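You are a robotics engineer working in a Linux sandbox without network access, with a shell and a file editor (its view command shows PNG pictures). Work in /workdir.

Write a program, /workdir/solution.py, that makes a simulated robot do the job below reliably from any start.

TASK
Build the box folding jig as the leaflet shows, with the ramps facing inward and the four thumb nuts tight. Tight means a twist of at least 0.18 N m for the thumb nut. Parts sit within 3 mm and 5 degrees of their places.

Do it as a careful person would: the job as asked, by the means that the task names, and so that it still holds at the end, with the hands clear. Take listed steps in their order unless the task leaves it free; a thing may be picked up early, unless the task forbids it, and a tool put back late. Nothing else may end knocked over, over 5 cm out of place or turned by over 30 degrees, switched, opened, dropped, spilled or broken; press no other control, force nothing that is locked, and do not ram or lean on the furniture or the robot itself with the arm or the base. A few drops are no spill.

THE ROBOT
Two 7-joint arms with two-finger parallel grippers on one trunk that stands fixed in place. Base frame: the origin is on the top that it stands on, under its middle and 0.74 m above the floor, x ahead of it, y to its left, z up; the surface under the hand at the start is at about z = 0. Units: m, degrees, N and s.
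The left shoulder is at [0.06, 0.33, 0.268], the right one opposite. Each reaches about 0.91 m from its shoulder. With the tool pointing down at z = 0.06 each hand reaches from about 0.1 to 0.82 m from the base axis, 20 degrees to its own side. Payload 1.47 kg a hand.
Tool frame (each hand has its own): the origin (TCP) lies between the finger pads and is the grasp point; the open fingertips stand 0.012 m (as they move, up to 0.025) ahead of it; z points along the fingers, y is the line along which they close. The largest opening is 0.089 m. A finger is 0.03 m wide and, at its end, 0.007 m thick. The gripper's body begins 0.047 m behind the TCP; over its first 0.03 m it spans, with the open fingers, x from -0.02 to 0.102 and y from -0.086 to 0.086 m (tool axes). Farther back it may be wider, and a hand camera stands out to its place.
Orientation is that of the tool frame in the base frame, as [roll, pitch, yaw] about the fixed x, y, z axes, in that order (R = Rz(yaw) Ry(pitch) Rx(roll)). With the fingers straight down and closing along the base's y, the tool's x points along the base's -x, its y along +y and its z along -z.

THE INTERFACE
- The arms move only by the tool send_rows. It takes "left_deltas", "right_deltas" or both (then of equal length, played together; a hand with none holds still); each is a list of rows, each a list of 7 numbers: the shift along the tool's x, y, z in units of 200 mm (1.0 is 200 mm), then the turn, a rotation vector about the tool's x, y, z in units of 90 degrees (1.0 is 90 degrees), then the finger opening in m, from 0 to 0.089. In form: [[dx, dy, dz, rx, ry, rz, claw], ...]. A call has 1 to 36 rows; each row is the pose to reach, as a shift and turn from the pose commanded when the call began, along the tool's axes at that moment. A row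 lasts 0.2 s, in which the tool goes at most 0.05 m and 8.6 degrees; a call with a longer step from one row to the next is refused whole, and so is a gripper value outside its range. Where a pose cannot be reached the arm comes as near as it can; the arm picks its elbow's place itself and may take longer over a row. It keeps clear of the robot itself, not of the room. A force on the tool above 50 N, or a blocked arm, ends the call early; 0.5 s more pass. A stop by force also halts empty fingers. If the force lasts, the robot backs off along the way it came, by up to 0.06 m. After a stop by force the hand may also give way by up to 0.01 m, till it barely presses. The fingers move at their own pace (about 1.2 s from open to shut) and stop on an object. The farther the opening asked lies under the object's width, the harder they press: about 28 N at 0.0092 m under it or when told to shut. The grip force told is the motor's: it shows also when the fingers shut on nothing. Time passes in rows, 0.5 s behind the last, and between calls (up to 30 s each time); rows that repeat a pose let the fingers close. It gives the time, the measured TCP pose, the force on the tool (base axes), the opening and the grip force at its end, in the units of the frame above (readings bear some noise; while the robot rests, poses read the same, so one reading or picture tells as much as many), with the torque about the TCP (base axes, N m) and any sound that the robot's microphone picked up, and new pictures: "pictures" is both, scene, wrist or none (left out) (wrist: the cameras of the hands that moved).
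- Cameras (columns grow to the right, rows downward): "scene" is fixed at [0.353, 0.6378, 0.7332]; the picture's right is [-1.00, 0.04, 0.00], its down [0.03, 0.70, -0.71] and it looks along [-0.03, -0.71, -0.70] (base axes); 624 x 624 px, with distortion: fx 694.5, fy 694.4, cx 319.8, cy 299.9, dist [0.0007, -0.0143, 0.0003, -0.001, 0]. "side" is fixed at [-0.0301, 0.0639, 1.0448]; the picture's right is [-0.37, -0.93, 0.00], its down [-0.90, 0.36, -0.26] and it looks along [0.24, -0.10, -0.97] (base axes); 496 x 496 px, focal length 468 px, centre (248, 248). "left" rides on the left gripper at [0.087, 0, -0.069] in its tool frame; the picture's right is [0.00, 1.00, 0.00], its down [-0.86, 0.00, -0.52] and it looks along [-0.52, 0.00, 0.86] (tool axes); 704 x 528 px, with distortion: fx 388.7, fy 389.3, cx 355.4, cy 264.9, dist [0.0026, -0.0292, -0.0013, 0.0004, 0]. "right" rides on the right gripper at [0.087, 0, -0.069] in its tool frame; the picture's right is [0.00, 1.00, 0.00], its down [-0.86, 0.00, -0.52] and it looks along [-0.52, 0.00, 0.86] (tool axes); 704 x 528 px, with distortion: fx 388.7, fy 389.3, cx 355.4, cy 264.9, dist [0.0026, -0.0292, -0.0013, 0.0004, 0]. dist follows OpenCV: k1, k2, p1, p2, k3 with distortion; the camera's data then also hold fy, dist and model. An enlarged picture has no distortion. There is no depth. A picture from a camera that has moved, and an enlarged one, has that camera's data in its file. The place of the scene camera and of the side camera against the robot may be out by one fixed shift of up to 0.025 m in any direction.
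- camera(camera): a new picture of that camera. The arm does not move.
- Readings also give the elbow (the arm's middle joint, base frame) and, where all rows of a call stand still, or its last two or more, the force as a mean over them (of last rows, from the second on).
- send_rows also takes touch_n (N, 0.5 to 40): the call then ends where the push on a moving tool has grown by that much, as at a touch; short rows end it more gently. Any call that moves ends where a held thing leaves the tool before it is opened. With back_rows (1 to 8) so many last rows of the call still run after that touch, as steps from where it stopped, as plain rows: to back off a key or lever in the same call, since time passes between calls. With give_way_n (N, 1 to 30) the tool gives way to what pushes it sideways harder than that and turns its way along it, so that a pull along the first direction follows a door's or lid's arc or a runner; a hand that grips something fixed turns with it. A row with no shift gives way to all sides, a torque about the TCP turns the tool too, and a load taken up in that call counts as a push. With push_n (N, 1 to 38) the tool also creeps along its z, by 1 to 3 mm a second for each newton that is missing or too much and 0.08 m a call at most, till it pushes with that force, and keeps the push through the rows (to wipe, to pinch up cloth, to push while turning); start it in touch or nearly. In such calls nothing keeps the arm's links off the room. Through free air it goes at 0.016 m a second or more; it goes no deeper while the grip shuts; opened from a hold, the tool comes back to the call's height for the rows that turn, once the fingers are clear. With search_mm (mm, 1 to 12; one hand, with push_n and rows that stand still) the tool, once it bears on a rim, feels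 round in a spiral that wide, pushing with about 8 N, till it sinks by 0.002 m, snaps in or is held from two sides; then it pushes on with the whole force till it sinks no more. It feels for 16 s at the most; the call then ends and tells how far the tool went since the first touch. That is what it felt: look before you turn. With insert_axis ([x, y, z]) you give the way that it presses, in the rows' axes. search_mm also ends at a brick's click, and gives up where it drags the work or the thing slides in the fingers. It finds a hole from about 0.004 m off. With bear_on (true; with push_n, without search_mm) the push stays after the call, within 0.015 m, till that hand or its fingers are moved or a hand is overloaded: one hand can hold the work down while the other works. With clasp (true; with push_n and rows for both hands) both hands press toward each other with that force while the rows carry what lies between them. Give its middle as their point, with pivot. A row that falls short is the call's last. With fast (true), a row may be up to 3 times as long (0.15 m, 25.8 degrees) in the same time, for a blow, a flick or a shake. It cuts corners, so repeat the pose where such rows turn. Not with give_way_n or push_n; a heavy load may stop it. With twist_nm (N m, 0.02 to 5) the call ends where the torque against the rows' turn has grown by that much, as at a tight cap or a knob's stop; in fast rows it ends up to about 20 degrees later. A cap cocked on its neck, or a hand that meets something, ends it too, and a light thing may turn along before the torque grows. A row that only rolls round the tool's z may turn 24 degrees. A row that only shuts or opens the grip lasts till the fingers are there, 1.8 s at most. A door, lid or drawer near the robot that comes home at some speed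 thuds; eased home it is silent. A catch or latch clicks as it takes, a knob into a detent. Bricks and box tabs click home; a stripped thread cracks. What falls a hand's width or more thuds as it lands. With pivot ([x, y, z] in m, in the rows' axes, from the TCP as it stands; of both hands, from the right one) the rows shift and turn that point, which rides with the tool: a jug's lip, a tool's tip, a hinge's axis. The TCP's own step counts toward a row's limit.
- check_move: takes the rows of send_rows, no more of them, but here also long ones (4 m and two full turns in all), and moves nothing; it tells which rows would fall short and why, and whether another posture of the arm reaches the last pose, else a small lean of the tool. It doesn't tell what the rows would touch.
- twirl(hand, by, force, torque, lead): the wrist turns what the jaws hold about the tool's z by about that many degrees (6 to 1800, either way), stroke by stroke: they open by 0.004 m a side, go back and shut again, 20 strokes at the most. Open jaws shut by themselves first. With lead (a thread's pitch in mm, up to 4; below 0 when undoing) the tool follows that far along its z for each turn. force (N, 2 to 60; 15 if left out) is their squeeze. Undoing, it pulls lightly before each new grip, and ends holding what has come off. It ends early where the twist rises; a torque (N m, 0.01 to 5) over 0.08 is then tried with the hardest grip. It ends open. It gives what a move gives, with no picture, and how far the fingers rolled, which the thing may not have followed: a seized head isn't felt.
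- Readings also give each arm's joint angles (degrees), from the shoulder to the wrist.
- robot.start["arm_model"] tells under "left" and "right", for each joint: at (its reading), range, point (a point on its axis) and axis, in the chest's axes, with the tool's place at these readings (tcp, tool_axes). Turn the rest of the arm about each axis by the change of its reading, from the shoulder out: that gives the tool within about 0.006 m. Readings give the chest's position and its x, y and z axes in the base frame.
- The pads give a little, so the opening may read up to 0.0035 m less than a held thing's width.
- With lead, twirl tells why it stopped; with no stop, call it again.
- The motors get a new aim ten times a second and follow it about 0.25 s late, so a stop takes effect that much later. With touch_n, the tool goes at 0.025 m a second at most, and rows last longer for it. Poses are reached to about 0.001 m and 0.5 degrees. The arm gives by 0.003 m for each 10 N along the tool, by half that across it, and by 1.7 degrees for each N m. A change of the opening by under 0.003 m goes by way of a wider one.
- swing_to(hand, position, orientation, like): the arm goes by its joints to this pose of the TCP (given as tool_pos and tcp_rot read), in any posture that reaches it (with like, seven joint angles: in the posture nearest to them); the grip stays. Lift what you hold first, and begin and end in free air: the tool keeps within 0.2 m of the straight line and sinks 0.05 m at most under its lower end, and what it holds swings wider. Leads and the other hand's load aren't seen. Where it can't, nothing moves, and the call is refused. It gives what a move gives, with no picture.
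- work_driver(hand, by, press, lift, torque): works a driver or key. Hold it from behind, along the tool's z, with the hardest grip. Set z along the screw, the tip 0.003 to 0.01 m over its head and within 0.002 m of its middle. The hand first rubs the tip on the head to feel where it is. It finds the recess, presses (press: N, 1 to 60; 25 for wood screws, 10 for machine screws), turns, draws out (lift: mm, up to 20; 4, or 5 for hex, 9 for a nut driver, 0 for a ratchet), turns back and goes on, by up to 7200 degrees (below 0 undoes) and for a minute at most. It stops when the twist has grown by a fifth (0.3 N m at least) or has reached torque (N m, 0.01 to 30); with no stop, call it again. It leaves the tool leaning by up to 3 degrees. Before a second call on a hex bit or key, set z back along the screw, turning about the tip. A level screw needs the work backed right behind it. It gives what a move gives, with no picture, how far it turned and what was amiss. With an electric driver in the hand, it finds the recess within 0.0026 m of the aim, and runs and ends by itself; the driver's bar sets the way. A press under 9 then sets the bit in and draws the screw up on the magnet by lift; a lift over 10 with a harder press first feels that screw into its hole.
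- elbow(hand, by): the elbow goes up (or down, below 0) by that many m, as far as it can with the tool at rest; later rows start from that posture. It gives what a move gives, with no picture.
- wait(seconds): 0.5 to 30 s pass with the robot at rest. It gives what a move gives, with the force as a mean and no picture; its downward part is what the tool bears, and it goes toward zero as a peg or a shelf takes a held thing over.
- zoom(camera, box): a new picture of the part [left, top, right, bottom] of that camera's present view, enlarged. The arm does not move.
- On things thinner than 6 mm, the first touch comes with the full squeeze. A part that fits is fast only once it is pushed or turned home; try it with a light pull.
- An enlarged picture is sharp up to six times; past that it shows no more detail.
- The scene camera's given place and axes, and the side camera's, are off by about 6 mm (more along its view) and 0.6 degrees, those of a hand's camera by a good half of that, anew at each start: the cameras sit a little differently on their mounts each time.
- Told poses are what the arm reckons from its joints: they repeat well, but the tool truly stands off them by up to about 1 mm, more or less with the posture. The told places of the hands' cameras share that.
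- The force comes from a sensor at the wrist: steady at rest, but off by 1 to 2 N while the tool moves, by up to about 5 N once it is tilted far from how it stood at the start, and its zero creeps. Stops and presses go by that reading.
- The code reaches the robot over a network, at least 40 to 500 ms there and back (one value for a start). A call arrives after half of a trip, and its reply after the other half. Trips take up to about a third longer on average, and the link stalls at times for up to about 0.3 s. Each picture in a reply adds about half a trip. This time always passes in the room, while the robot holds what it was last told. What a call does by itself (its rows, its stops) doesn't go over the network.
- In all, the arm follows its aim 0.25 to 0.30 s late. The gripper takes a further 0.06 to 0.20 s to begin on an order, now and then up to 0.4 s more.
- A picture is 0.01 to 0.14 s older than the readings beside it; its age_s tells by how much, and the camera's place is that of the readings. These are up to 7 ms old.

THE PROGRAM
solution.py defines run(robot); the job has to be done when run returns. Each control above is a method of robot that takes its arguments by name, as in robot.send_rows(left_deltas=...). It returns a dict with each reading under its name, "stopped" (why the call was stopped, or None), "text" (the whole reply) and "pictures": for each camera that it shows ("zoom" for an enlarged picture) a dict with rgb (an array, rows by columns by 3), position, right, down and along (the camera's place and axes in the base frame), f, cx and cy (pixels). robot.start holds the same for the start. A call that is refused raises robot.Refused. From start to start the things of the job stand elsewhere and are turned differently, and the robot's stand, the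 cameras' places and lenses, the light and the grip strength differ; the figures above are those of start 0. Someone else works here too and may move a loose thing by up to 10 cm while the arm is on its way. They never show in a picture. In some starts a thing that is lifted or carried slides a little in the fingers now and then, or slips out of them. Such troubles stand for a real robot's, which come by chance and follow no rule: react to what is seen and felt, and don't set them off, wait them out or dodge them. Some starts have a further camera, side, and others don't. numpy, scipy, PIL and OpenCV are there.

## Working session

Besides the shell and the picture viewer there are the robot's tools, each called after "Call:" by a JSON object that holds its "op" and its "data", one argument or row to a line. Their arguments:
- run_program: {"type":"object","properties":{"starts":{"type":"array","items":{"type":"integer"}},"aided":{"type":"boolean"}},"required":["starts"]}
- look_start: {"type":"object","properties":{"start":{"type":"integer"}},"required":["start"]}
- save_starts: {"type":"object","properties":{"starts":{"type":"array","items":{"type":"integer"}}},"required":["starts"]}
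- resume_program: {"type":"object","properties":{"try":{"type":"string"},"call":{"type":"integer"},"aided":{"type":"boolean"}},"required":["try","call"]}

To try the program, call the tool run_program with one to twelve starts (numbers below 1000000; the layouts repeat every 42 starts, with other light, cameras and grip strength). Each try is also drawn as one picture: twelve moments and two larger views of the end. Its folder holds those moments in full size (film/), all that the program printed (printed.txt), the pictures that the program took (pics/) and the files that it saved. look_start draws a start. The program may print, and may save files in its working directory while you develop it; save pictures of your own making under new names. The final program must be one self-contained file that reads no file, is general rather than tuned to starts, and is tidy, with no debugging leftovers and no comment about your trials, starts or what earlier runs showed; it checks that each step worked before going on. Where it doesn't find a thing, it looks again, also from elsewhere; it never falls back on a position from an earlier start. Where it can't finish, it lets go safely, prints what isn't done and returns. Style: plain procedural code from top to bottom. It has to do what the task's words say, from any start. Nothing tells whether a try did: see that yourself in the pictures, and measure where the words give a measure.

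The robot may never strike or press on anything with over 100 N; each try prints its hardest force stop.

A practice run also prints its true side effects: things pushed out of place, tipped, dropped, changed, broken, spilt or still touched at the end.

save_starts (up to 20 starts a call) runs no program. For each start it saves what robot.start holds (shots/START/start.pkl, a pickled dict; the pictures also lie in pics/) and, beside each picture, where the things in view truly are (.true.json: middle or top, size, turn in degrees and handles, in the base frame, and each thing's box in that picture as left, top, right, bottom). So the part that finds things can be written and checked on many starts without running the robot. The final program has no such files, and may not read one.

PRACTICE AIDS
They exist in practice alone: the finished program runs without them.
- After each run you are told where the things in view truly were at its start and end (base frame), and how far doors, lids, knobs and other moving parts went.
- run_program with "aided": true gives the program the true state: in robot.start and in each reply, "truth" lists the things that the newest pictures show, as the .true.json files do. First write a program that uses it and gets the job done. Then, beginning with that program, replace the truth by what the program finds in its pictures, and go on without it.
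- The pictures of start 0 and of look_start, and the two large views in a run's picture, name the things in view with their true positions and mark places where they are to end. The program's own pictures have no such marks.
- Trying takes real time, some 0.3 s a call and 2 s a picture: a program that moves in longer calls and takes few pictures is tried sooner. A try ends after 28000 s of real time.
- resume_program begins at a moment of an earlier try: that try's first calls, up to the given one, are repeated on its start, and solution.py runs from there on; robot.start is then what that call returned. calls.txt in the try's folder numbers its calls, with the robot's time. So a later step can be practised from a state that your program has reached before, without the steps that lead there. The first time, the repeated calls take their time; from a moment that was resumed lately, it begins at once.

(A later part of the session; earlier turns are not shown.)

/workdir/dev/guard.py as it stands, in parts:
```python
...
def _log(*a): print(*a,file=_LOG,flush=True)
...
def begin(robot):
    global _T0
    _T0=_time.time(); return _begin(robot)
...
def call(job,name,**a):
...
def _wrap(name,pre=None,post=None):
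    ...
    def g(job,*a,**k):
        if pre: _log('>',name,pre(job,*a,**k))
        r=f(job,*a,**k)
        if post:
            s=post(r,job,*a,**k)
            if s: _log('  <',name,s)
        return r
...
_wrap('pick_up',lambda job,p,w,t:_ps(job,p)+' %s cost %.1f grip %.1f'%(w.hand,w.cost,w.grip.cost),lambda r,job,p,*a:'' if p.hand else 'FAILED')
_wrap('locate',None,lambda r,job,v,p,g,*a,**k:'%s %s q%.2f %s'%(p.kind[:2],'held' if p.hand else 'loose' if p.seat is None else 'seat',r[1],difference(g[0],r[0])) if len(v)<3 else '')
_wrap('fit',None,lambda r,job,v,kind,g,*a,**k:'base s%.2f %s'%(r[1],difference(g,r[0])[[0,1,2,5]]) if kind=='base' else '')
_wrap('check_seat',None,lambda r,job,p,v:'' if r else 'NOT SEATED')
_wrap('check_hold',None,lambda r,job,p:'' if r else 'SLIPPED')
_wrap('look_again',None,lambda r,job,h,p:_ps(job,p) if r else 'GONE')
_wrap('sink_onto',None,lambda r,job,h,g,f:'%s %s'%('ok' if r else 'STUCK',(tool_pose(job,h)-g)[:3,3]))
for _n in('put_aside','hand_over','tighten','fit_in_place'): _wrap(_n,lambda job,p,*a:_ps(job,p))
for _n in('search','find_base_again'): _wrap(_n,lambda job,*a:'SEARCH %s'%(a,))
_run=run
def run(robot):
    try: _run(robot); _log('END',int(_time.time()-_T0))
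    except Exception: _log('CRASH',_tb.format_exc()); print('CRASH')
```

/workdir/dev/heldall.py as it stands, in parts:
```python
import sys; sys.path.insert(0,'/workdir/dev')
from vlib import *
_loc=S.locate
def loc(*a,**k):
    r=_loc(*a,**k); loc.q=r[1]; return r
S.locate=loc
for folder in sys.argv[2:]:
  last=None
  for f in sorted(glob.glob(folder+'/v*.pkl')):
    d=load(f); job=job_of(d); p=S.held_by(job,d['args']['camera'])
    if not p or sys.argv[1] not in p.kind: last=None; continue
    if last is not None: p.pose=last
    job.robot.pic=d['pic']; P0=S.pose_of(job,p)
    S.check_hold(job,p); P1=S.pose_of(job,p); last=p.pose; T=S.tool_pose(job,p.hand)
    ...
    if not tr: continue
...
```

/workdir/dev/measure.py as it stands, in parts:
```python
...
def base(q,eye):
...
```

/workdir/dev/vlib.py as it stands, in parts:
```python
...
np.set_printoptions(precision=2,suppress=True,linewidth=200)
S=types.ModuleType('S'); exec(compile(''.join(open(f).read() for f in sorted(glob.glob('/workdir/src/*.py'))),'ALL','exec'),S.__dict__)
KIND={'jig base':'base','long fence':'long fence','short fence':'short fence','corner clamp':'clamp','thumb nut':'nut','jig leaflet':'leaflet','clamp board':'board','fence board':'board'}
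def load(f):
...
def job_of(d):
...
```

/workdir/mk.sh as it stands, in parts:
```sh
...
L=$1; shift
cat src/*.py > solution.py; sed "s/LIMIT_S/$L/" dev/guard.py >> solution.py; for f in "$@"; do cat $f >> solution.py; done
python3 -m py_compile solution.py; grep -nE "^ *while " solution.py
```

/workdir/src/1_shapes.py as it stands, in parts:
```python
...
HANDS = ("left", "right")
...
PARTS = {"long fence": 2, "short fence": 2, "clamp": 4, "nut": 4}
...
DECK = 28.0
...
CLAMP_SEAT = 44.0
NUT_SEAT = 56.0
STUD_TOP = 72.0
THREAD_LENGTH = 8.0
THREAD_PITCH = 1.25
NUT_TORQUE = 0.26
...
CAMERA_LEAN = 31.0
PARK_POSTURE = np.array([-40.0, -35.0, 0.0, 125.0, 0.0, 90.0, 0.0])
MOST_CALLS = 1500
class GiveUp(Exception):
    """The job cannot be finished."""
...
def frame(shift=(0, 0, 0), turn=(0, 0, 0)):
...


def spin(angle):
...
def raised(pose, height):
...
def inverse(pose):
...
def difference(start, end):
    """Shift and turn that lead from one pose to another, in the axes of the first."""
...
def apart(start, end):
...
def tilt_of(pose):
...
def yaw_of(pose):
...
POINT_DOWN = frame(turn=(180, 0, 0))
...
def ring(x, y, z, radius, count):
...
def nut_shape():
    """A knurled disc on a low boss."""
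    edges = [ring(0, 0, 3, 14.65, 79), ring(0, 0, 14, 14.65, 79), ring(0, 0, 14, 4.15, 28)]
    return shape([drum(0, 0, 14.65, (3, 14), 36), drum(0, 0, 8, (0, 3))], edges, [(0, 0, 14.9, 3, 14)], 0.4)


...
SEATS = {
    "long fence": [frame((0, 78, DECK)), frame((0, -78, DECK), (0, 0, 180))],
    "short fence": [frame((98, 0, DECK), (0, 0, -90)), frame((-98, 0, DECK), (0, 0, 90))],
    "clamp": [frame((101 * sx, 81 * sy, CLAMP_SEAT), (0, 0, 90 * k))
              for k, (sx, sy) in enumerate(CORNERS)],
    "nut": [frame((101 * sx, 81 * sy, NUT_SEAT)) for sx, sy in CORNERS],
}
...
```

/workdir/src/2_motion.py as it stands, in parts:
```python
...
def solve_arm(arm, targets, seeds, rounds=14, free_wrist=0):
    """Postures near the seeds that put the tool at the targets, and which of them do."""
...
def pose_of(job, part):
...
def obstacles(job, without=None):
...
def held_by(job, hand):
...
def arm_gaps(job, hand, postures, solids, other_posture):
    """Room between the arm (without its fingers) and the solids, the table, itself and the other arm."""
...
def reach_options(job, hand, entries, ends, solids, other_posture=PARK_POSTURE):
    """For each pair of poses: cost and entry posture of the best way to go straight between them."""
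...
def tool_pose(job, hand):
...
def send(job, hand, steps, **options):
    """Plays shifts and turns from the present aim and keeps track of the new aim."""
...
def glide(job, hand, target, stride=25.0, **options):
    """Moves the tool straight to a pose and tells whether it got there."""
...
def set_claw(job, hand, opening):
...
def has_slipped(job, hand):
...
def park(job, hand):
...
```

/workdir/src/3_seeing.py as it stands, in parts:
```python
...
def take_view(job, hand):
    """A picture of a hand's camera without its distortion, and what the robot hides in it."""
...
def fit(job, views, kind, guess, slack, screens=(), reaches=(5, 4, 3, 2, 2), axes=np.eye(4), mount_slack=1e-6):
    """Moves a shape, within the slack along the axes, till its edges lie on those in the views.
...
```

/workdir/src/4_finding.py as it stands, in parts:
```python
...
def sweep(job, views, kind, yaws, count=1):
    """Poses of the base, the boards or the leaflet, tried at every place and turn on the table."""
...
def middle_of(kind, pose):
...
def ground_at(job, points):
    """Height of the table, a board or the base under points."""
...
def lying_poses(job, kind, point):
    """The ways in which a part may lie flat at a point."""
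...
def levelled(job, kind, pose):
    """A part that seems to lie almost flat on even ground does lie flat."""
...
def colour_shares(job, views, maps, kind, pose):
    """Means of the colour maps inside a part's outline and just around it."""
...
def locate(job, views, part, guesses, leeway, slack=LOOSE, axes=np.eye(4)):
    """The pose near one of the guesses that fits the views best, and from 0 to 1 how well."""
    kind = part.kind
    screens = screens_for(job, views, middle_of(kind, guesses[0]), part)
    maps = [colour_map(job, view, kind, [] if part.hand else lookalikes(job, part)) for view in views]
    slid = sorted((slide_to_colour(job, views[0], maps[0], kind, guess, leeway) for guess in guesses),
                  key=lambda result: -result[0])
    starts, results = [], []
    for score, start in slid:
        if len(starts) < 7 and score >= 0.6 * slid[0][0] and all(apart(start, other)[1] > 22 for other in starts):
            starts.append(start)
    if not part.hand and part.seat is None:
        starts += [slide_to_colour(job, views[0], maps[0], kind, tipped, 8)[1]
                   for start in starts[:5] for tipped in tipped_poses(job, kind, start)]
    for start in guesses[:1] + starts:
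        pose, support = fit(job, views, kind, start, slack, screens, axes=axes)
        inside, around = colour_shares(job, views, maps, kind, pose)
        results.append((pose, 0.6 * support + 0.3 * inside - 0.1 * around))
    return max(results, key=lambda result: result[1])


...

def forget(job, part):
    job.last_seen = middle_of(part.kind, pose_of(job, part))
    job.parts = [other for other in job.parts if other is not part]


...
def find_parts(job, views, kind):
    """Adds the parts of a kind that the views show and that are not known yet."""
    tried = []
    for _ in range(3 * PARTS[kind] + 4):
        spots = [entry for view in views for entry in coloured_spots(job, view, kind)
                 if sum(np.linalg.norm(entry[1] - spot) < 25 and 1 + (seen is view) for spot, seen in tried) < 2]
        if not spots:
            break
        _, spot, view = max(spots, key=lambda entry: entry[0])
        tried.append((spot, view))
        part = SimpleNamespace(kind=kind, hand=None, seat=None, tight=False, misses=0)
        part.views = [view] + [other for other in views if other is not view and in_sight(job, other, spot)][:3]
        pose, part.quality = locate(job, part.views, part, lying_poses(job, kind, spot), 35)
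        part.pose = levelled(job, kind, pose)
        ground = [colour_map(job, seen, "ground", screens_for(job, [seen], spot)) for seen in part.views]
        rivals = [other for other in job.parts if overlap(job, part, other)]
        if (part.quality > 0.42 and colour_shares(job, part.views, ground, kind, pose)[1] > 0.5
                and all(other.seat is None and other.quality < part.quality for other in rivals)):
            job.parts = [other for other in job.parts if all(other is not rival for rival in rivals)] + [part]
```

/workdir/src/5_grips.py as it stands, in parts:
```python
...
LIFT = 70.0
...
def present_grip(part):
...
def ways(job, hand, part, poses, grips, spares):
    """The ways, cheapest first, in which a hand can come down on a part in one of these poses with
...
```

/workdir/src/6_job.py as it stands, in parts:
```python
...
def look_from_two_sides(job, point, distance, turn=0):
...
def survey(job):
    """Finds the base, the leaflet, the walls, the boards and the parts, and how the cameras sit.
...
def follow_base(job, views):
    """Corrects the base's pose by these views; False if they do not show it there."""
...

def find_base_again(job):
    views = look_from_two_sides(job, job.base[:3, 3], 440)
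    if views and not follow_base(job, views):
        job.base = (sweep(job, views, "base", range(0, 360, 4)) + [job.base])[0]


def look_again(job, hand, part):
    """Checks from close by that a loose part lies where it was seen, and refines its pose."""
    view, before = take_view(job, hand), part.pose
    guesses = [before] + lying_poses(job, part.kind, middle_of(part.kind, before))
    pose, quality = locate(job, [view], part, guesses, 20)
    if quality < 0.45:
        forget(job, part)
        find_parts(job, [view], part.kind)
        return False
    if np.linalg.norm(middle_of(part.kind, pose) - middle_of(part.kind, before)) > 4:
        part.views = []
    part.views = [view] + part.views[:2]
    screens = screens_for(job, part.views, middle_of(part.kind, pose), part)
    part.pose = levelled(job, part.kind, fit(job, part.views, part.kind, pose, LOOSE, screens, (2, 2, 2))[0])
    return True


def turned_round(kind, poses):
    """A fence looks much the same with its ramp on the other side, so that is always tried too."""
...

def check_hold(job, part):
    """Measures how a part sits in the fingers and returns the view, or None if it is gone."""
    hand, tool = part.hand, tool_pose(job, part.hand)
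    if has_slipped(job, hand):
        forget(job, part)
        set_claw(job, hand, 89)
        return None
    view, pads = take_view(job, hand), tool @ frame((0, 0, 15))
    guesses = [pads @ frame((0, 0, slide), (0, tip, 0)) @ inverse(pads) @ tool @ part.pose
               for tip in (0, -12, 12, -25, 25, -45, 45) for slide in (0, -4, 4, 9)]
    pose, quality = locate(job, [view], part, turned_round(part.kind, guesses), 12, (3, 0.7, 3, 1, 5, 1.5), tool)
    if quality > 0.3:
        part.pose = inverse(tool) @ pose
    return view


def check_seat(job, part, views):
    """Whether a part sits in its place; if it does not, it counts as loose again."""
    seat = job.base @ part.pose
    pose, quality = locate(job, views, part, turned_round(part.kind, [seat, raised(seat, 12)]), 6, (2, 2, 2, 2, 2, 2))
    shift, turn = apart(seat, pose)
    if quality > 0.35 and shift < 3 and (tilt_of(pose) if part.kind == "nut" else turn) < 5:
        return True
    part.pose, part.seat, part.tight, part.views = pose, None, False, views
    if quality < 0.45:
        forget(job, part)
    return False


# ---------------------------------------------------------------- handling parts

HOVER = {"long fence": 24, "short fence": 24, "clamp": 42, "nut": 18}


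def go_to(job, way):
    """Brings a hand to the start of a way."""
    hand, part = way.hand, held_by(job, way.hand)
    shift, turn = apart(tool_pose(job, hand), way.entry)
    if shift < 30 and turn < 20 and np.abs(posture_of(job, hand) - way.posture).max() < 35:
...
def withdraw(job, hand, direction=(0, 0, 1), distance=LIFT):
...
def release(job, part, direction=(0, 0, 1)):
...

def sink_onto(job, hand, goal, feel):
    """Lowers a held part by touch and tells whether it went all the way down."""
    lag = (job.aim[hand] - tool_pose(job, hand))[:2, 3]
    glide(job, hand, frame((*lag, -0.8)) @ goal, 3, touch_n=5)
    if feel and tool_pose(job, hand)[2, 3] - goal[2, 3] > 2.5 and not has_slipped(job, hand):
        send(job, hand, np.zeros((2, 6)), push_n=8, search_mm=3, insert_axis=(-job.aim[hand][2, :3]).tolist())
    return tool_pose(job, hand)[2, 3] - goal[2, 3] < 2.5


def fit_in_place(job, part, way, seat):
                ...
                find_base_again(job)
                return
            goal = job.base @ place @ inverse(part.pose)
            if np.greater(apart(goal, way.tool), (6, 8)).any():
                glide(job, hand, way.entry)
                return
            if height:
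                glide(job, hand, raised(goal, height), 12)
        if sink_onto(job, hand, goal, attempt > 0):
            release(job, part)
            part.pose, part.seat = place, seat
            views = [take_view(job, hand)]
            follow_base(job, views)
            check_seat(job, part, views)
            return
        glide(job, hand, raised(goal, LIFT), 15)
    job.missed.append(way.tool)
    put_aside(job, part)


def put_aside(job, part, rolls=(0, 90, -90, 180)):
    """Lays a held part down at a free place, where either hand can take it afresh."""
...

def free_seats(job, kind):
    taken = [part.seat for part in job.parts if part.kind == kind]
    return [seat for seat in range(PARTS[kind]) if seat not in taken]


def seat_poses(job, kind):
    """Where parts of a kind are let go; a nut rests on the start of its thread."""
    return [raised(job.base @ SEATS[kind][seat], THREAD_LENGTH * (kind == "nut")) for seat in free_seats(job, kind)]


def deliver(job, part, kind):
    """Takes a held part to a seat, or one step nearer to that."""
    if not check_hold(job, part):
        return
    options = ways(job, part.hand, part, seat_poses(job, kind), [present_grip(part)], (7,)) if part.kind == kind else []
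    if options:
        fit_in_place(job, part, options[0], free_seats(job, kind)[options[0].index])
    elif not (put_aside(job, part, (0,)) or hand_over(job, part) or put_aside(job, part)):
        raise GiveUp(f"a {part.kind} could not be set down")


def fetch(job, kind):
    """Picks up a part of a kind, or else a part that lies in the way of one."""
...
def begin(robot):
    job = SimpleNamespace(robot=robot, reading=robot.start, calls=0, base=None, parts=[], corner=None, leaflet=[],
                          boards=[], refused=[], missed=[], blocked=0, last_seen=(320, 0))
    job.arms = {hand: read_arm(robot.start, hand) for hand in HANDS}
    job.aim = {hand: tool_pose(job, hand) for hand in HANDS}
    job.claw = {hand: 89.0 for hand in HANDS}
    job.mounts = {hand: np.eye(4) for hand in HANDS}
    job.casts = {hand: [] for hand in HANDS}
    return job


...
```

View /tmp/o.png

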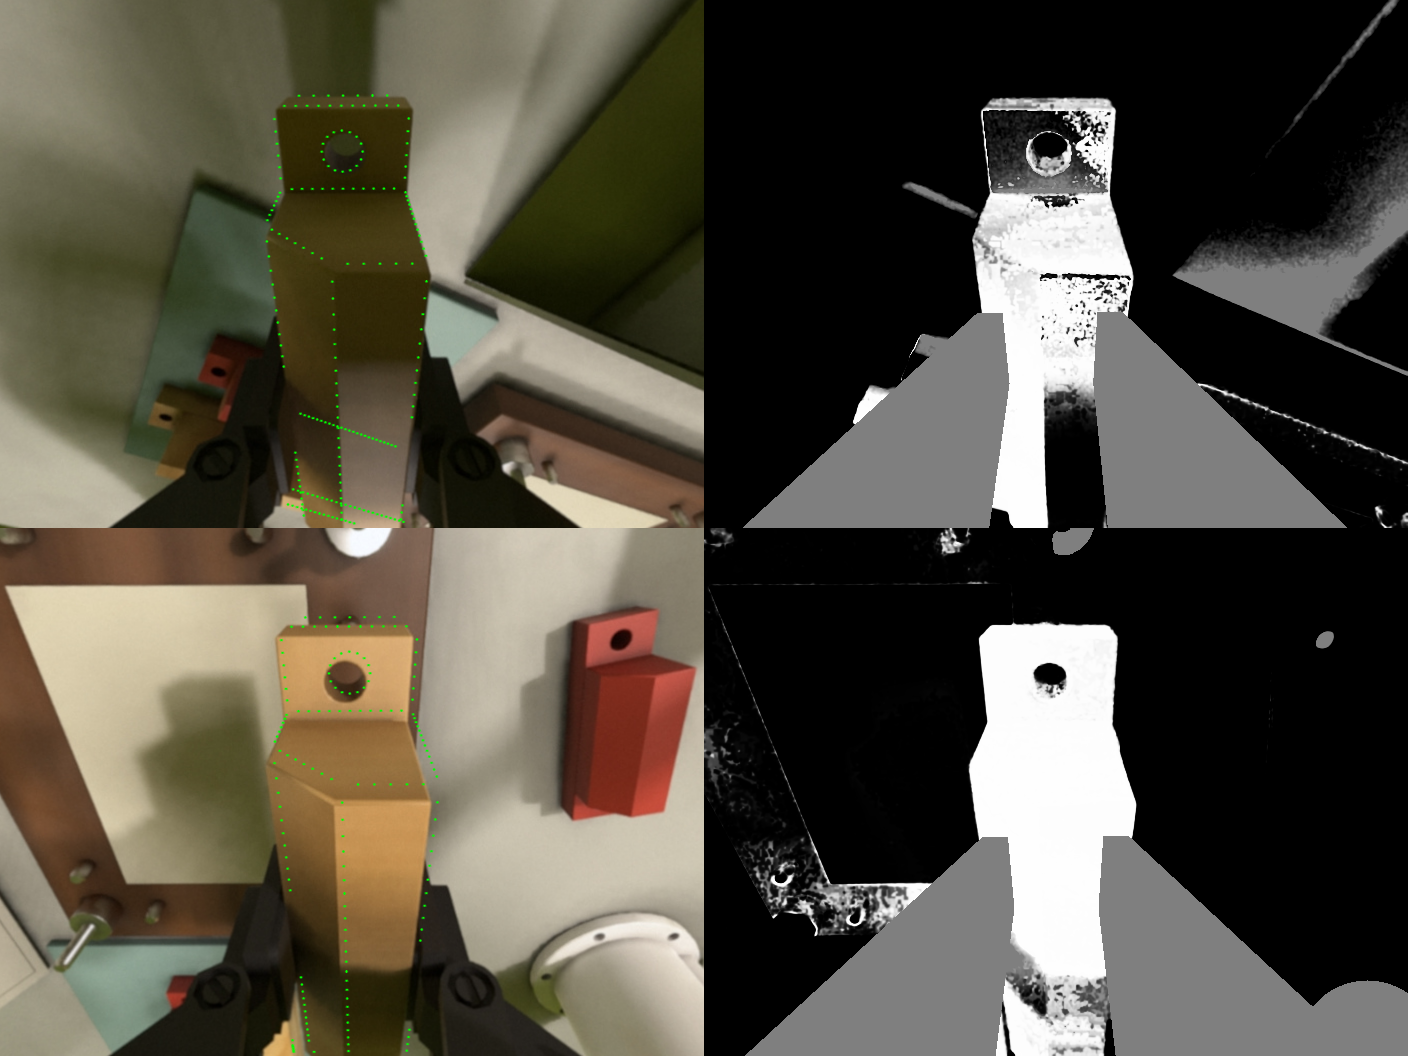

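```bash
cd /workdir && python3 - <<'EOF'
import sys; sys.path.insert(0,'/workdir/dev'); from ed import *
sub("NUT_SEAT = 56.0\n","THREAD_START = 64.0\n")
sub("81 * sy, NUT_SEAT))","81 * sy, THREAD_START))")
fn('free_seats','')
fn('seat_poses','')
sub('''def forget(job, part):''','''def free_seats(job, kind):
    taken = [part.seat for part in job.parts if part.kind == kind]
    return [seat for seat in range(PARTS[kind]) if seat not in taken]


def seat_poses(job, kind):
    return [job.base @ SEATS[kind][seat] for seat in free_seats(job, kind)]


def sits_in(job, kind, pose, seat):
    """Whether a pose is that of a seat; a nut may have any turn and be anywhere on its thread."""
    step = difference(job.base @ SEATS[kind][seat], pose)
    if kind == "nut":
        return np.linalg.norm(step[:2]) < 3 and -THREAD_LENGTH - 3 < step[2] < 3 and tilt_of(pose) < 7
    return np.linalg.norm(step[:3]) < 3 and np.linalg.norm(step[3:]) < 3.5


def forget(job, part):''')
sub('''        pose, part.quality = locate(job, part.views, part, lying_poses(job, kind, spot), 35)
        part.pose = levelled(job, kind, pose)
''','''        seats = [seat for seat in seat_poses(job, kind) if np.linalg.norm(middle_of(kind, seat) - spot) < 60]
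        pose, part.quality = locate(job, part.views, part, seats + lying_poses(job, kind, spot), 35)
        part.seat = next((seat for seat in free_seats(job, kind) if sits_in(job, kind, pose, seat)), None)
        part.pose = levelled(job, kind, pose) if part.seat is None else SEATS[kind][part.seat]
''')
sub('''        if (part.quality > 0.42 and colour_shares(job, part.views, ground, kind, pose)[1] > 0.5
                and all(''','''        plausible = ground_at(job, spot) > DECK or colour_shares(job, part.views, ground, kind, pose)[1] > 0.5
        if (part.quality > 0.42 and plausible
                and all(''')
sub("results.append((pose, 0.6 * support + 0.3 * inside - 0.1 * around))","results.append((pose, 0.6 * support + 0.3 * inside - 0.1 * around - 0.05 * (tilt_of(pose) > 150)))")
fn('find_base_again','''
def find_base_again(job):
    views = look_from_two_sides(job, job.base[:3, 3], 440)
    if views and not follow_base(job, views):
        job.base = (sweep(job, views, "base", yaw_of(job.base) + np.arange(-88, 89, 4)) + [job.base])[0]
''')
sub('''    if quality < 0.45:
        forget(job, part)
        find_parts(job, [view], part.kind)''','''    if quality < 0.42:
        forget(job, part)
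        find_parts(job, [view], part.kind)''')
fn('check_hold','''
def check_hold(job, part):
    """Measures how a part sits in the fingers and returns the view, or None if it is gone.
    One view tells little about distance, so the part keeps its depth unless it has clearly slid."""
    hand, tool = part.hand, tool_pose(job, part.hand)
    if has_slipped(job, hand):
        forget(job, part)
        withdraw(job, hand, distance=max(0, 150 - tool[2, 3]))
        set_claw(job, hand, WIDE_OPEN)
        return None
    view, pads = take_view(job, hand), tool @ frame((0, 0, 15))
    guesses = [pads @ frame((0, 0, slide), (0, tip, 0)) @ inverse(pads) @ tool @ part.pose
               for tip in (0, -12, 12, -25, 25, -45, 45) for slide in (0, -4, 4, 9)]
    kept = locate(job, [view], part, guesses[:1], 3, (2, 1, 0.03, 0.5, 0.5, 1.5), tool)
    slid = locate(job, [view], part, turned_round(part.kind, guesses), 12, (3, 0.7, 3, 1, 5, 1.5), tool)
    pose, part.quality = slid if slid[1] > kept[1] + 0.04 else kept
    if part.quality > 0.3:
        part.pose = inverse(tool) @ pose
    return view
''')
fn('check_seat','''
def check_seat(job, part, views):
    """Whether a part sits in its place; if it does not, it counts as loose again."""
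    seat = job.base @ part.pose
    guesses = turned_round(part.kind, [raised(seat, height) for height in (0, -5, 6, 12)])
    pose, part.quality = locate(job, views, part, guesses, 6, (2, 2, 2, 2, 2, 2))
    if part.quality > 0.3 and sits_in(job, part.kind, pose, part.seat):
        return True
    part.pose, part.seat, part.tight, part.views = pose, None, False, views
    if part.quality < 0.45:
        forget(job, part)
    return False


def inspect(job, kinds):
    """Looks at the jig from two sides and tells whether the parts of these kinds sit in their places."""
    views = look_from_two_sides(job, job.base[:3, 3], 340)
    if not follow_base(job, views):
        find_base_again(job)
    return all([check_seat(job, part, views) for part in job.parts
                if views and part.kind in kinds and part.seat is not None])
''')
sub('''        if sink_onto(job, hand, goal, attempt > 0):
            release(job, part)''','''        sink_onto(job, hand, goal, attempt > 0)
        if not check_hold(job, part):
            return
        if sits_in(job, part.kind, pose_of(job, part), seat):
            release(job, part)''')
fn('sink_onto','''
def sink_onto(job, hand, goal, feel):
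    """Lowers a held part by touch; if it stops early, it can feel around for the hole."""
    lag = (job.aim[hand] - tool_pose(job, hand))[:2, 3]
    glide(job, hand, frame((*lag, -1.5)) @ goal, 3, touch_n=4)
    if feel and tool_pose(job, hand)[2, 3] - goal[2, 3] > 2.5 and not has_slipped(job, hand):
        send(job, hand, np.zeros((2, 6)), push_n=8, search_mm=3, insert_axis=(-job.aim[hand][2, :3]).tolist())
''')
sub('''    options = ways(job, part.hand, part, seat_poses(job, kind), [present_grip(part)], (7,)) if part.kind == kind else []
''','''    targets = seat_poses(job, kind) if part.kind == kind and part.quality > 0.3 else []
    options = ways(job, part.hand, part, targets, [present_grip(part)], (7,))
''')
fn('tighten','''
def turning_ways(job, nut):
    """The ways, cheapest first, to stand over a nut, each with the longest stroke that keeps the hand clear."""
    solids, yaws, found = obstacles(job, nut), np.arange(0, 360, 15), []
    tools = job.base @ raised(SEATS["nut"][nut.seat], 22) @ np.array([spin(yaw) @ POINT_DOWN for yaw in yaws])
    for hand in HANDS:
        costs, postures = reach_options(job, hand, raised(tools, LIFT), tools, solids)
        for k in np.flatnonzero(costs < 25):
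            turned = solve_arm(job.arms[hand], tools[k:k + 1], postures[k:k + 1])[0] + np.outer(yaws - 180, np.eye(7)[6])
            cramped = np.abs(yaws - 180)[arm_gaps(job, hand, turned, solids, PARK_POSTURE).min(0) < 4]
            stroke = int(cramped.min(initial=735) - 15)
            if stroke >= 30:
                found.append(SimpleNamespace(
                    hand=hand, tool=tools[k], entry=raised(tools[k], LIFT), posture=postures[k], stroke=stroke,
                    cost=costs[k] + 300 / stroke + apart(tool_pose(job, hand), tools[k])[0] / 100))
    return sorted(found, key=lambda way: way.cost)


def tighten(job, nut):
    """Runs a nut down its stud till the twist is reached."""
    options = turning_ways(job, nut)
    job.tightenings += 1
    if not options or job.tightenings > 14:
        raise GiveUp("a thumb nut could not be tightened")
    way = options[0]
    hand, place = way.hand, inverse(job.base) @ way.tool
    if not go_to(job, way):
        return
    if not follow_base(job, [take_view(job, hand)]):
        find_base_again(job)
        return
    set_claw(job, hand, 42)
    for _ in range(2880 // way.stroke):
        if nut.tight or not glide(job, hand, job.base @ place, 5, touch_n=8):
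            break
        reply = call(job, "twirl", hand=hand, by=way.stroke, lead=THREAD_PITCH, torque=NUT_TORQUE)
        job.aim[hand] = tool_pose(job, hand)
        nut.tight = "torque asked for" in (reply["stopped"] or "")
    withdraw(job, hand)
    set_claw(job, hand, WIDE_OPEN)
    nut.pose = raised(SEATS["nut"][nut.seat], -THREAD_LENGTH * nut.tight)
    views = [take_view(job, hand)]
    follow_base(job, views)
    check_seat(job, nut, views)
''')
fn('build','''
def complete(job, kind):
    """Does one step of the leaflet: whatever comes next, till a look shows all parts of a kind in place."""
    job.refused, job.missed, job.blocked = [], [], 0
    for _ in range(20 + 10 * PARTS[kind]):
        held = [part for part in job.parts if part.hand]
        slack = [part for part in job.parts if part.kind == kind == "nut" and part.seat is not None and not part.tight]
        if held:
            deliver(job, held[0], kind)
        elif slack:
            tighten(job, slack[0])
        elif free_seats(job, kind):
            fetch(job, kind)
        elif inspect(job, [kind]):
            return
    raise GiveUp("too many attempts were needed")


def leave(job):
    """Sets down whatever is still held and takes both hands away from the work."""
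    for hand in HANDS:
        part = held_by(job, hand)
        if part and not put_aside(job, part):
            park(job, hand)
            glide(job, hand, raised(job.aim[hand], 25 - job.aim[hand][2, 3]), 10, touch_n=4)
            release(job, part)
        park(job, hand)
''')
sub("blocked=0, ","blocked=0, tightenings=0, ")
fn('run','''
def run(robot):
    job = begin(robot)
    try:
        survey(job)
        for kind in PARTS:
            complete(job, kind)
        if not inspect(job, PARTS):
            raise GiveUp("the last look showed a part out of place")
        print("The jig is built and its four thumb nuts are tight.")
    except (GiveUp, robot.Refused) as reason:
        missing = [f"{len(free_seats(job, kind))} x {kind}" for kind in PARTS if free_seats(job, kind)]
        print(f"Not finished: {reason}. Not in place: {', '.join(missing) or 'nothing'}. "
              f"Tight thumb nuts: {sum(part.tight for part in job.parts)} of 4.")
    leave(job)
''')
sub("PARK_POSTURE = np","WIDE_OPEN = 89.0\nPARK_POSTURE = np")
import re,glob
for f in glob.glob('/workdir/src/*.py'):
    s=open(f).read(); s=s.replace("hand, 89)","hand, WIDE_OPEN)").replace("0, 89)\n","0, WIDE_OPEN)\n").replace("hand: 89.0","hand: WIDE_OPEN"); open(f,'w').write(s)
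s=open('dev/guard.py').read()
s=s.replace("'%s %s'%('ok' if r else 'STUCK',","'%s %s'%('ok' if (tool_pose(job,h)-g)[2,3]<2.5 else 'STUCK',")
s=s.replace("_run=run\n","_wrap('inspect',lambda job,k:str(list(k)))\n_wrap('travel',None,lambda r,job,h,g,*a,**k:'' if r else 'NOTRAVEL %s %s'%(h,g.round()))\n_run=run\n")
s=s.replace("if len(v)<3 else '')","if len(v)<3 and (len(g)>1 or not p.hand) else '')")
s=s.replace("_wrap('check_hold',None,lambda r,job,p:'' if r else 'SLIPPED')","""_ch=check_hold
def check_hold(job,p):
    b=p.pose; r=_ch(job,p); _log('  < hold',('q%.2f %s %.1f'%(p.quality,middle_of(p.kind,p.pose)-middle_of(p.kind,b),apart(b,p.pose)[1])+(' SLID' if np.linalg.norm(middle_of(p.kind,p.pose)-middle_of(p.kind,b))>3 or apart(b,p.pose)[1]>4 else '')) if r else 'SLIPPED'); return r""")
s=s.replace("(len(g)>1 or not p.hand)","not p.hand")
open('dev/guard.py','w').write(s)
EOF
cat /tmp/f0.txt | tail -10; python3 dev/heldall.py nut runs/011_start4 | awk 'NR%3==1'; cat dev/fake.py | head -60
```

```text
22 12 20s cl [ 640 -123] t0 r c31 g4 indirect
24 12 24s cl [118 -66] t0 l c32 g4 indirect
26 12 25s 
28 12 20s sh [128 235] t0 l c11 g2 
30 12 34s 
32 12 25s cl [149  -2] t0 r c29 g3 indirect
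34 12 33s sh [158  13] t9 r c16 g3 ; cl [ 199 -463] t0 r c32 g6 indirect
36 12 24s 
38 12 25s 
40 12 23s cl [ 575 -131] t0 l c29 g3 indirect
0209 nu q0.83 err(tool) [-1.4 -1.2 -0.1] tilt 0 chg 0
0216 nu q0.85 err(tool) [ 0.6 -0.6  0.2] tilt 4 chg 0
0223 nu q0.83 err(tool) [ 0.9 -0.  -0.4] tilt 1 chg 0
0241 nu q0.84 err(tool) [0.9 0.  0.1] tilt 8 chg 0
0248 nu q0.85 err(tool) [0.4 0.6 0. ] tilt 2 chg 0
0266 nu q0.84 err(tool) [ 0.5 -0.3 -0.7] tilt 1 chg 0
0273 nu q0.77 err(tool) [ 1.  -0.5 -0.7] tilt 1 chg 0
0284 nu q0.86 err(tool) [ 0.4 -0.4 -0.2] tilt 1 chg 0
0301 nu q0.78 err(tool) [-1.6  0.1  2. ] tilt 1 chg 0
0308 nu q0.77 err(tool) [-3.5  0.7  2.3] tilt 25 chg 0
0328 nu q0.78 err(tool) [-1.4 -0.2  1.7] tilt 7 chg 0
0334 nu q0.84 err(tool) [-1.7  0.   2. ] tilt 9 chg 0
0340 nu q0.84 err(tool) [-2.8 -0.3  2.6] tilt 8 chg 0
0346 nu q0.84 err(tool) [-3.7 -0.1  3.6] tilt 8 chg 0
0363 nu q0.85 err(tool) [-3.2 -0.7  3.6] tilt 23 chg 2
0386 nu q0.84 err(tool) [-3.2 -0.5  0.6] tilt 0 chg 0
import sys,pickle,json,glob,time,numpy as np
sys.path.insert(0,'.'); import solution as S
from scipy.spatial.transform import Rotation as R
class Fake:
    class Refused(Exception): pass
    def __init__(s,n):
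        s.start=pickle.load(open(f'shots/{n}/start.pkl','rb')); T={}
        for f in glob.glob(f'shots/{n}/pics/*.true.json'):
            for t in json.load(open(f))['things']: T[t['name'],tuple(t['centre'])]=t
        s.start['truth']=list(T.values()); s.r={k:v for k,v in s.start.items() if k!='pictures'}; s.r['text']='time'; s.arms={h:S.read_arm(s.start,h) for h in S.HANDS}
    def put(s,h,T,q):
        q,ok=S.solve_arm(s.arms[h],[T],[q],30); T=S.arm_at(s.arms[h],q)[0][0]
        s.r=dict(s.r); s.r[h+'_tool_pos']=T[:3,3]/1000; s.r[h+'_tcp_rot']=R.from_matrix(T[:3,:3]).as_euler('xyz',degrees=True).round(1).tolist(); s.r[h+'_joint angles']=q[0]; return s.r
    def T(s,p,o):
        T=S.frame(np.array(p)*1000); T[:3,:3]=R.from_euler('xyz',o,degrees=True).as_matrix(); return T
    def swing_to(s,hand,position,orientation,like): return s.put(hand,s.T(position,orientation),like)
    def send_rows(s,**a):
        h='left' if 'left_deltas' in a else 'right'; r=np.array(a[h+'_deltas'][-1]); s.r[h+'_width']=r[6] or .03
        return s.put(h,s.T(s.r[h+'_tool_pos'],s.r[h+'_tcp_rot'])@S.frame(r[:3]*200,r[3:6]*90),s.r[h+'_joint angles'])
    def camera(s,camera): return {'pictures':{camera:{**s.start['pictures'][camera]}}}
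if __name__=='__main__': S.run(Fake(int(sys.argv[1])))
```

```bash
cd /workdir && python3 - <<'EOF'
import sys; sys.path.insert(0,'/workdir/dev'); from ed import *
sub('''or None if it is gone.
    One view tells little about distance, so the part keeps its depth unless it has clearly slid."""''','''or None if it is gone."""''')
sub('''    kept = locate(job, [view], part, guesses[:1], 3, (2, 1, 0.03, 0.5, 0.5, 1.5), tool)
    slid = locate(job, [view], part, turned_round(part.kind, guesses), 12, (3, 0.7, 3, 1, 5, 1.5), tool)
    pose, part.quality = slid if slid[1] > kept[1] + 0.04 else kept
''','''    pose, part.quality = locate(job, [view], part, turned_round(part.kind, guesses), 12, (3, 0.7, 3, 1, 5, 1.5), tool)
''')
sub("14.65, 79), ring(0, 0, 14, 14.65, 79)","14.55, 79), ring(0, 0, 14, 14.55, 79)")
sub("fit(job, views, kind, start, slack, screens, axes=axes)","fit(job, views, kind, start, slack, screens, (12, 9, 7) * bool(part.hand) + (5, 4, 3, 2, 2), axes)")
EOF
cat > dev/heldpert.py <<'EOF'
import sys; sys.path.insert(0,'/workdir/dev')
from vlib import *
rng=np.random.default_rng(0); R={}; k=0; t0=time.time(); n=0
for folder in sys.argv[2:]:
  for f in sorted(glob.glob(folder+'/v*.pkl')):
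    d=load(f); job=job_of(d); p=S.held_by(job,d['args']['camera'])
    if not p or ('011_start1' in f and int(f[-8:-4])>257): continue
    k+=1
    if k%int(sys.argv[1]): continue
    job.robot.pic=d['pic']; S.check_hold(job,p); P0=p.pose; T=S.tool_pose(job,p.hand); q0=p.quality
    tr=[np.array(t['centre'])*1000 for t in d['truth'] or [] if KIND.get(t['name'])==p.kind]; m=S.middle_of(p.kind,T@P0)
    e=(m-min(tr,key=lambda t:np.linalg.norm(t-m)))@T[:3,:3] if tr else np.zeros(3); out=[]
    for i in range(3):
        pad=S.frame((0,0,15)); p.pose=pad@S.frame((rng.uniform(-5,5),0,rng.uniform(-3,6)),(0,rng.uniform(-14,14),0))@S.inverse(pad)@P0
        S.check_hold(job,p); n+=1; dd=np.linalg.norm(S.middle_of(p.kind,p.pose)-S.middle_of(p.kind,P0)); out.append('%.1f/%.0f(%d)'%(dd,S.apart(p.pose,P0)[1],100*(p.quality-q0)))
    print(f[-11:-4],p.kind[:2],'q%.2f'%q0,e.round(1),*out)
print((time.time()-t0)/n*.75)
EOF
timeout 550 python3 dev/heldpert.py 5 runs/011_start*
```

```text
1/v0080 lo q0.73 [-0.6 -1.  -1.1] 0.1/0(0) 4.3/1(-19) 0.0/0(0)
1/v0102 sh q0.57 [-1.7  0.6 -0.5] 13.0/15(-16) 1.5/179(5) 2.3/2(-1)
1/v0124 sh q0.75 [-1.2  0.2  0.1] 0.0/0(0) 0.2/1(-3) 0.0/0(0)
1/v0172 cl q0.85 [-2.1  1.   1. ] 0.3/0(0) 0.2/0(0) 0.2/0(0)
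1/v0196 cl q0.80 [-0.8 -0.3  0.1] 0.0/0(0) 0.2/0(0) 0.0/0(0)
1/v0221 cl q0.67 [-0.5 -1.2 -0. ] 0.2/0(0) 0.0/0(0) 0.1/0(0)
9/v0061 lo q0.79 [2.1 0.1 0.2] 0.5/0(0) 0.2/0(0) 0.0/0(0)
9/v0252 lo q0.39 [12.7  2.1 -5.5] 21.3/180(4) 21.0/180(1) 22.4/180(4)
9/v0265 lo q0.43 [ 9.3  1.9 -5.2] 16.2/10(0) 12.9/179(-3) 17.0/180(3)
9/v0301 lo q0.86 [-1.7  0.3 -0.5] 0.0/0(0) 0.1/0(0) 6.4/0(-23)
9/v0325 sh q0.73 [-0.6 -0.1 -0.3] 5.1/17(-27) 8.4/13(-19) 2.3/4(-11)
9/v0396 sh q0.78 [-0.8 -1.2  0.3] 0.0/0(0) 0.0/0(0) 0.0/0(0)
9/v0431 cl q0.64 [-0.2  0.1  0.6] 0.3/0(0) 2.1/2(-11) 0.3/0(0)
4/v0047 lo q0.76 [ 1.   0.  -0.8] 1.8/0(-15) 0.1/0(0) 0.2/0(0)
4/v0081 sh q0.76 [-0.5 -0.3  0.1] 0.1/0(0) 0.1/0(0) 0.1/0(0)
4/v0102 sh q0.72 [-0.6 -0.4 -0. ] 0.0/0(0) 0.2/0(0) 0.0/0(0)
4/v0144 cl q0.79 [ 0.7 -0.6  0.4] 0.8/1(0) 0.2/0(0) 0.0/0(0)
4/v0180 cl q0.85 [-0.3 -0.7  0.8] 0.0/0(0) 0.2/0(0) 0.1/0(0)
4/v0212 nu q0.83 [-1.2 -0.6  1.3] 0.8/0(2) 2.2/1(3) 3.2/2(2)
4/v0223 nu q0.83 [ 0.6 -0.1 -0.3] 2.8/1(-3) 1.0/0(0) 1.3/0(0)
4/v0245 nu q0.83 [ 0.2 -0.2 -0. ] 0.2/1(-1) 1.1/1(0) 0.9/1(0)
4/v0268 nu q0.67 [ 0.2 -0.7 -0.2] 0.4/0(0) 1.3/1(-1) 1.1/1(0)
4/v0284 nu q0.86 [ 0.1 -0.4  0. ] 0.0/0(0) 0.2/1(0) 0.2/0(0)
4/v0305 nu q0.79 [-1.2  0.2  0.8] 0.1/1(0) 0.6/1(0) 0.8/1(0)
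4/v0330 nu q0.83 [-1.7 -0.3  1.1] 3.0/62(-9) 21.8/7(-25) 3.9/2(-3)
4/v0340 nu q0.73 [ 7.1  0.4 -5.6] 9.0/8(0) 8.9/52(4) 2.6/4(0)
4/v0352 nu q0.61 [-9.2  0.4 11.5] 6.9/8(-32) 8.1/14(-58) 5.8/8(-24)
4/v0388 nu q0.82 [-3.  -0.1  0.9] 1.3/1(1) 0.0/0(0) 1.7/2(1)
0.35704584419727325
```

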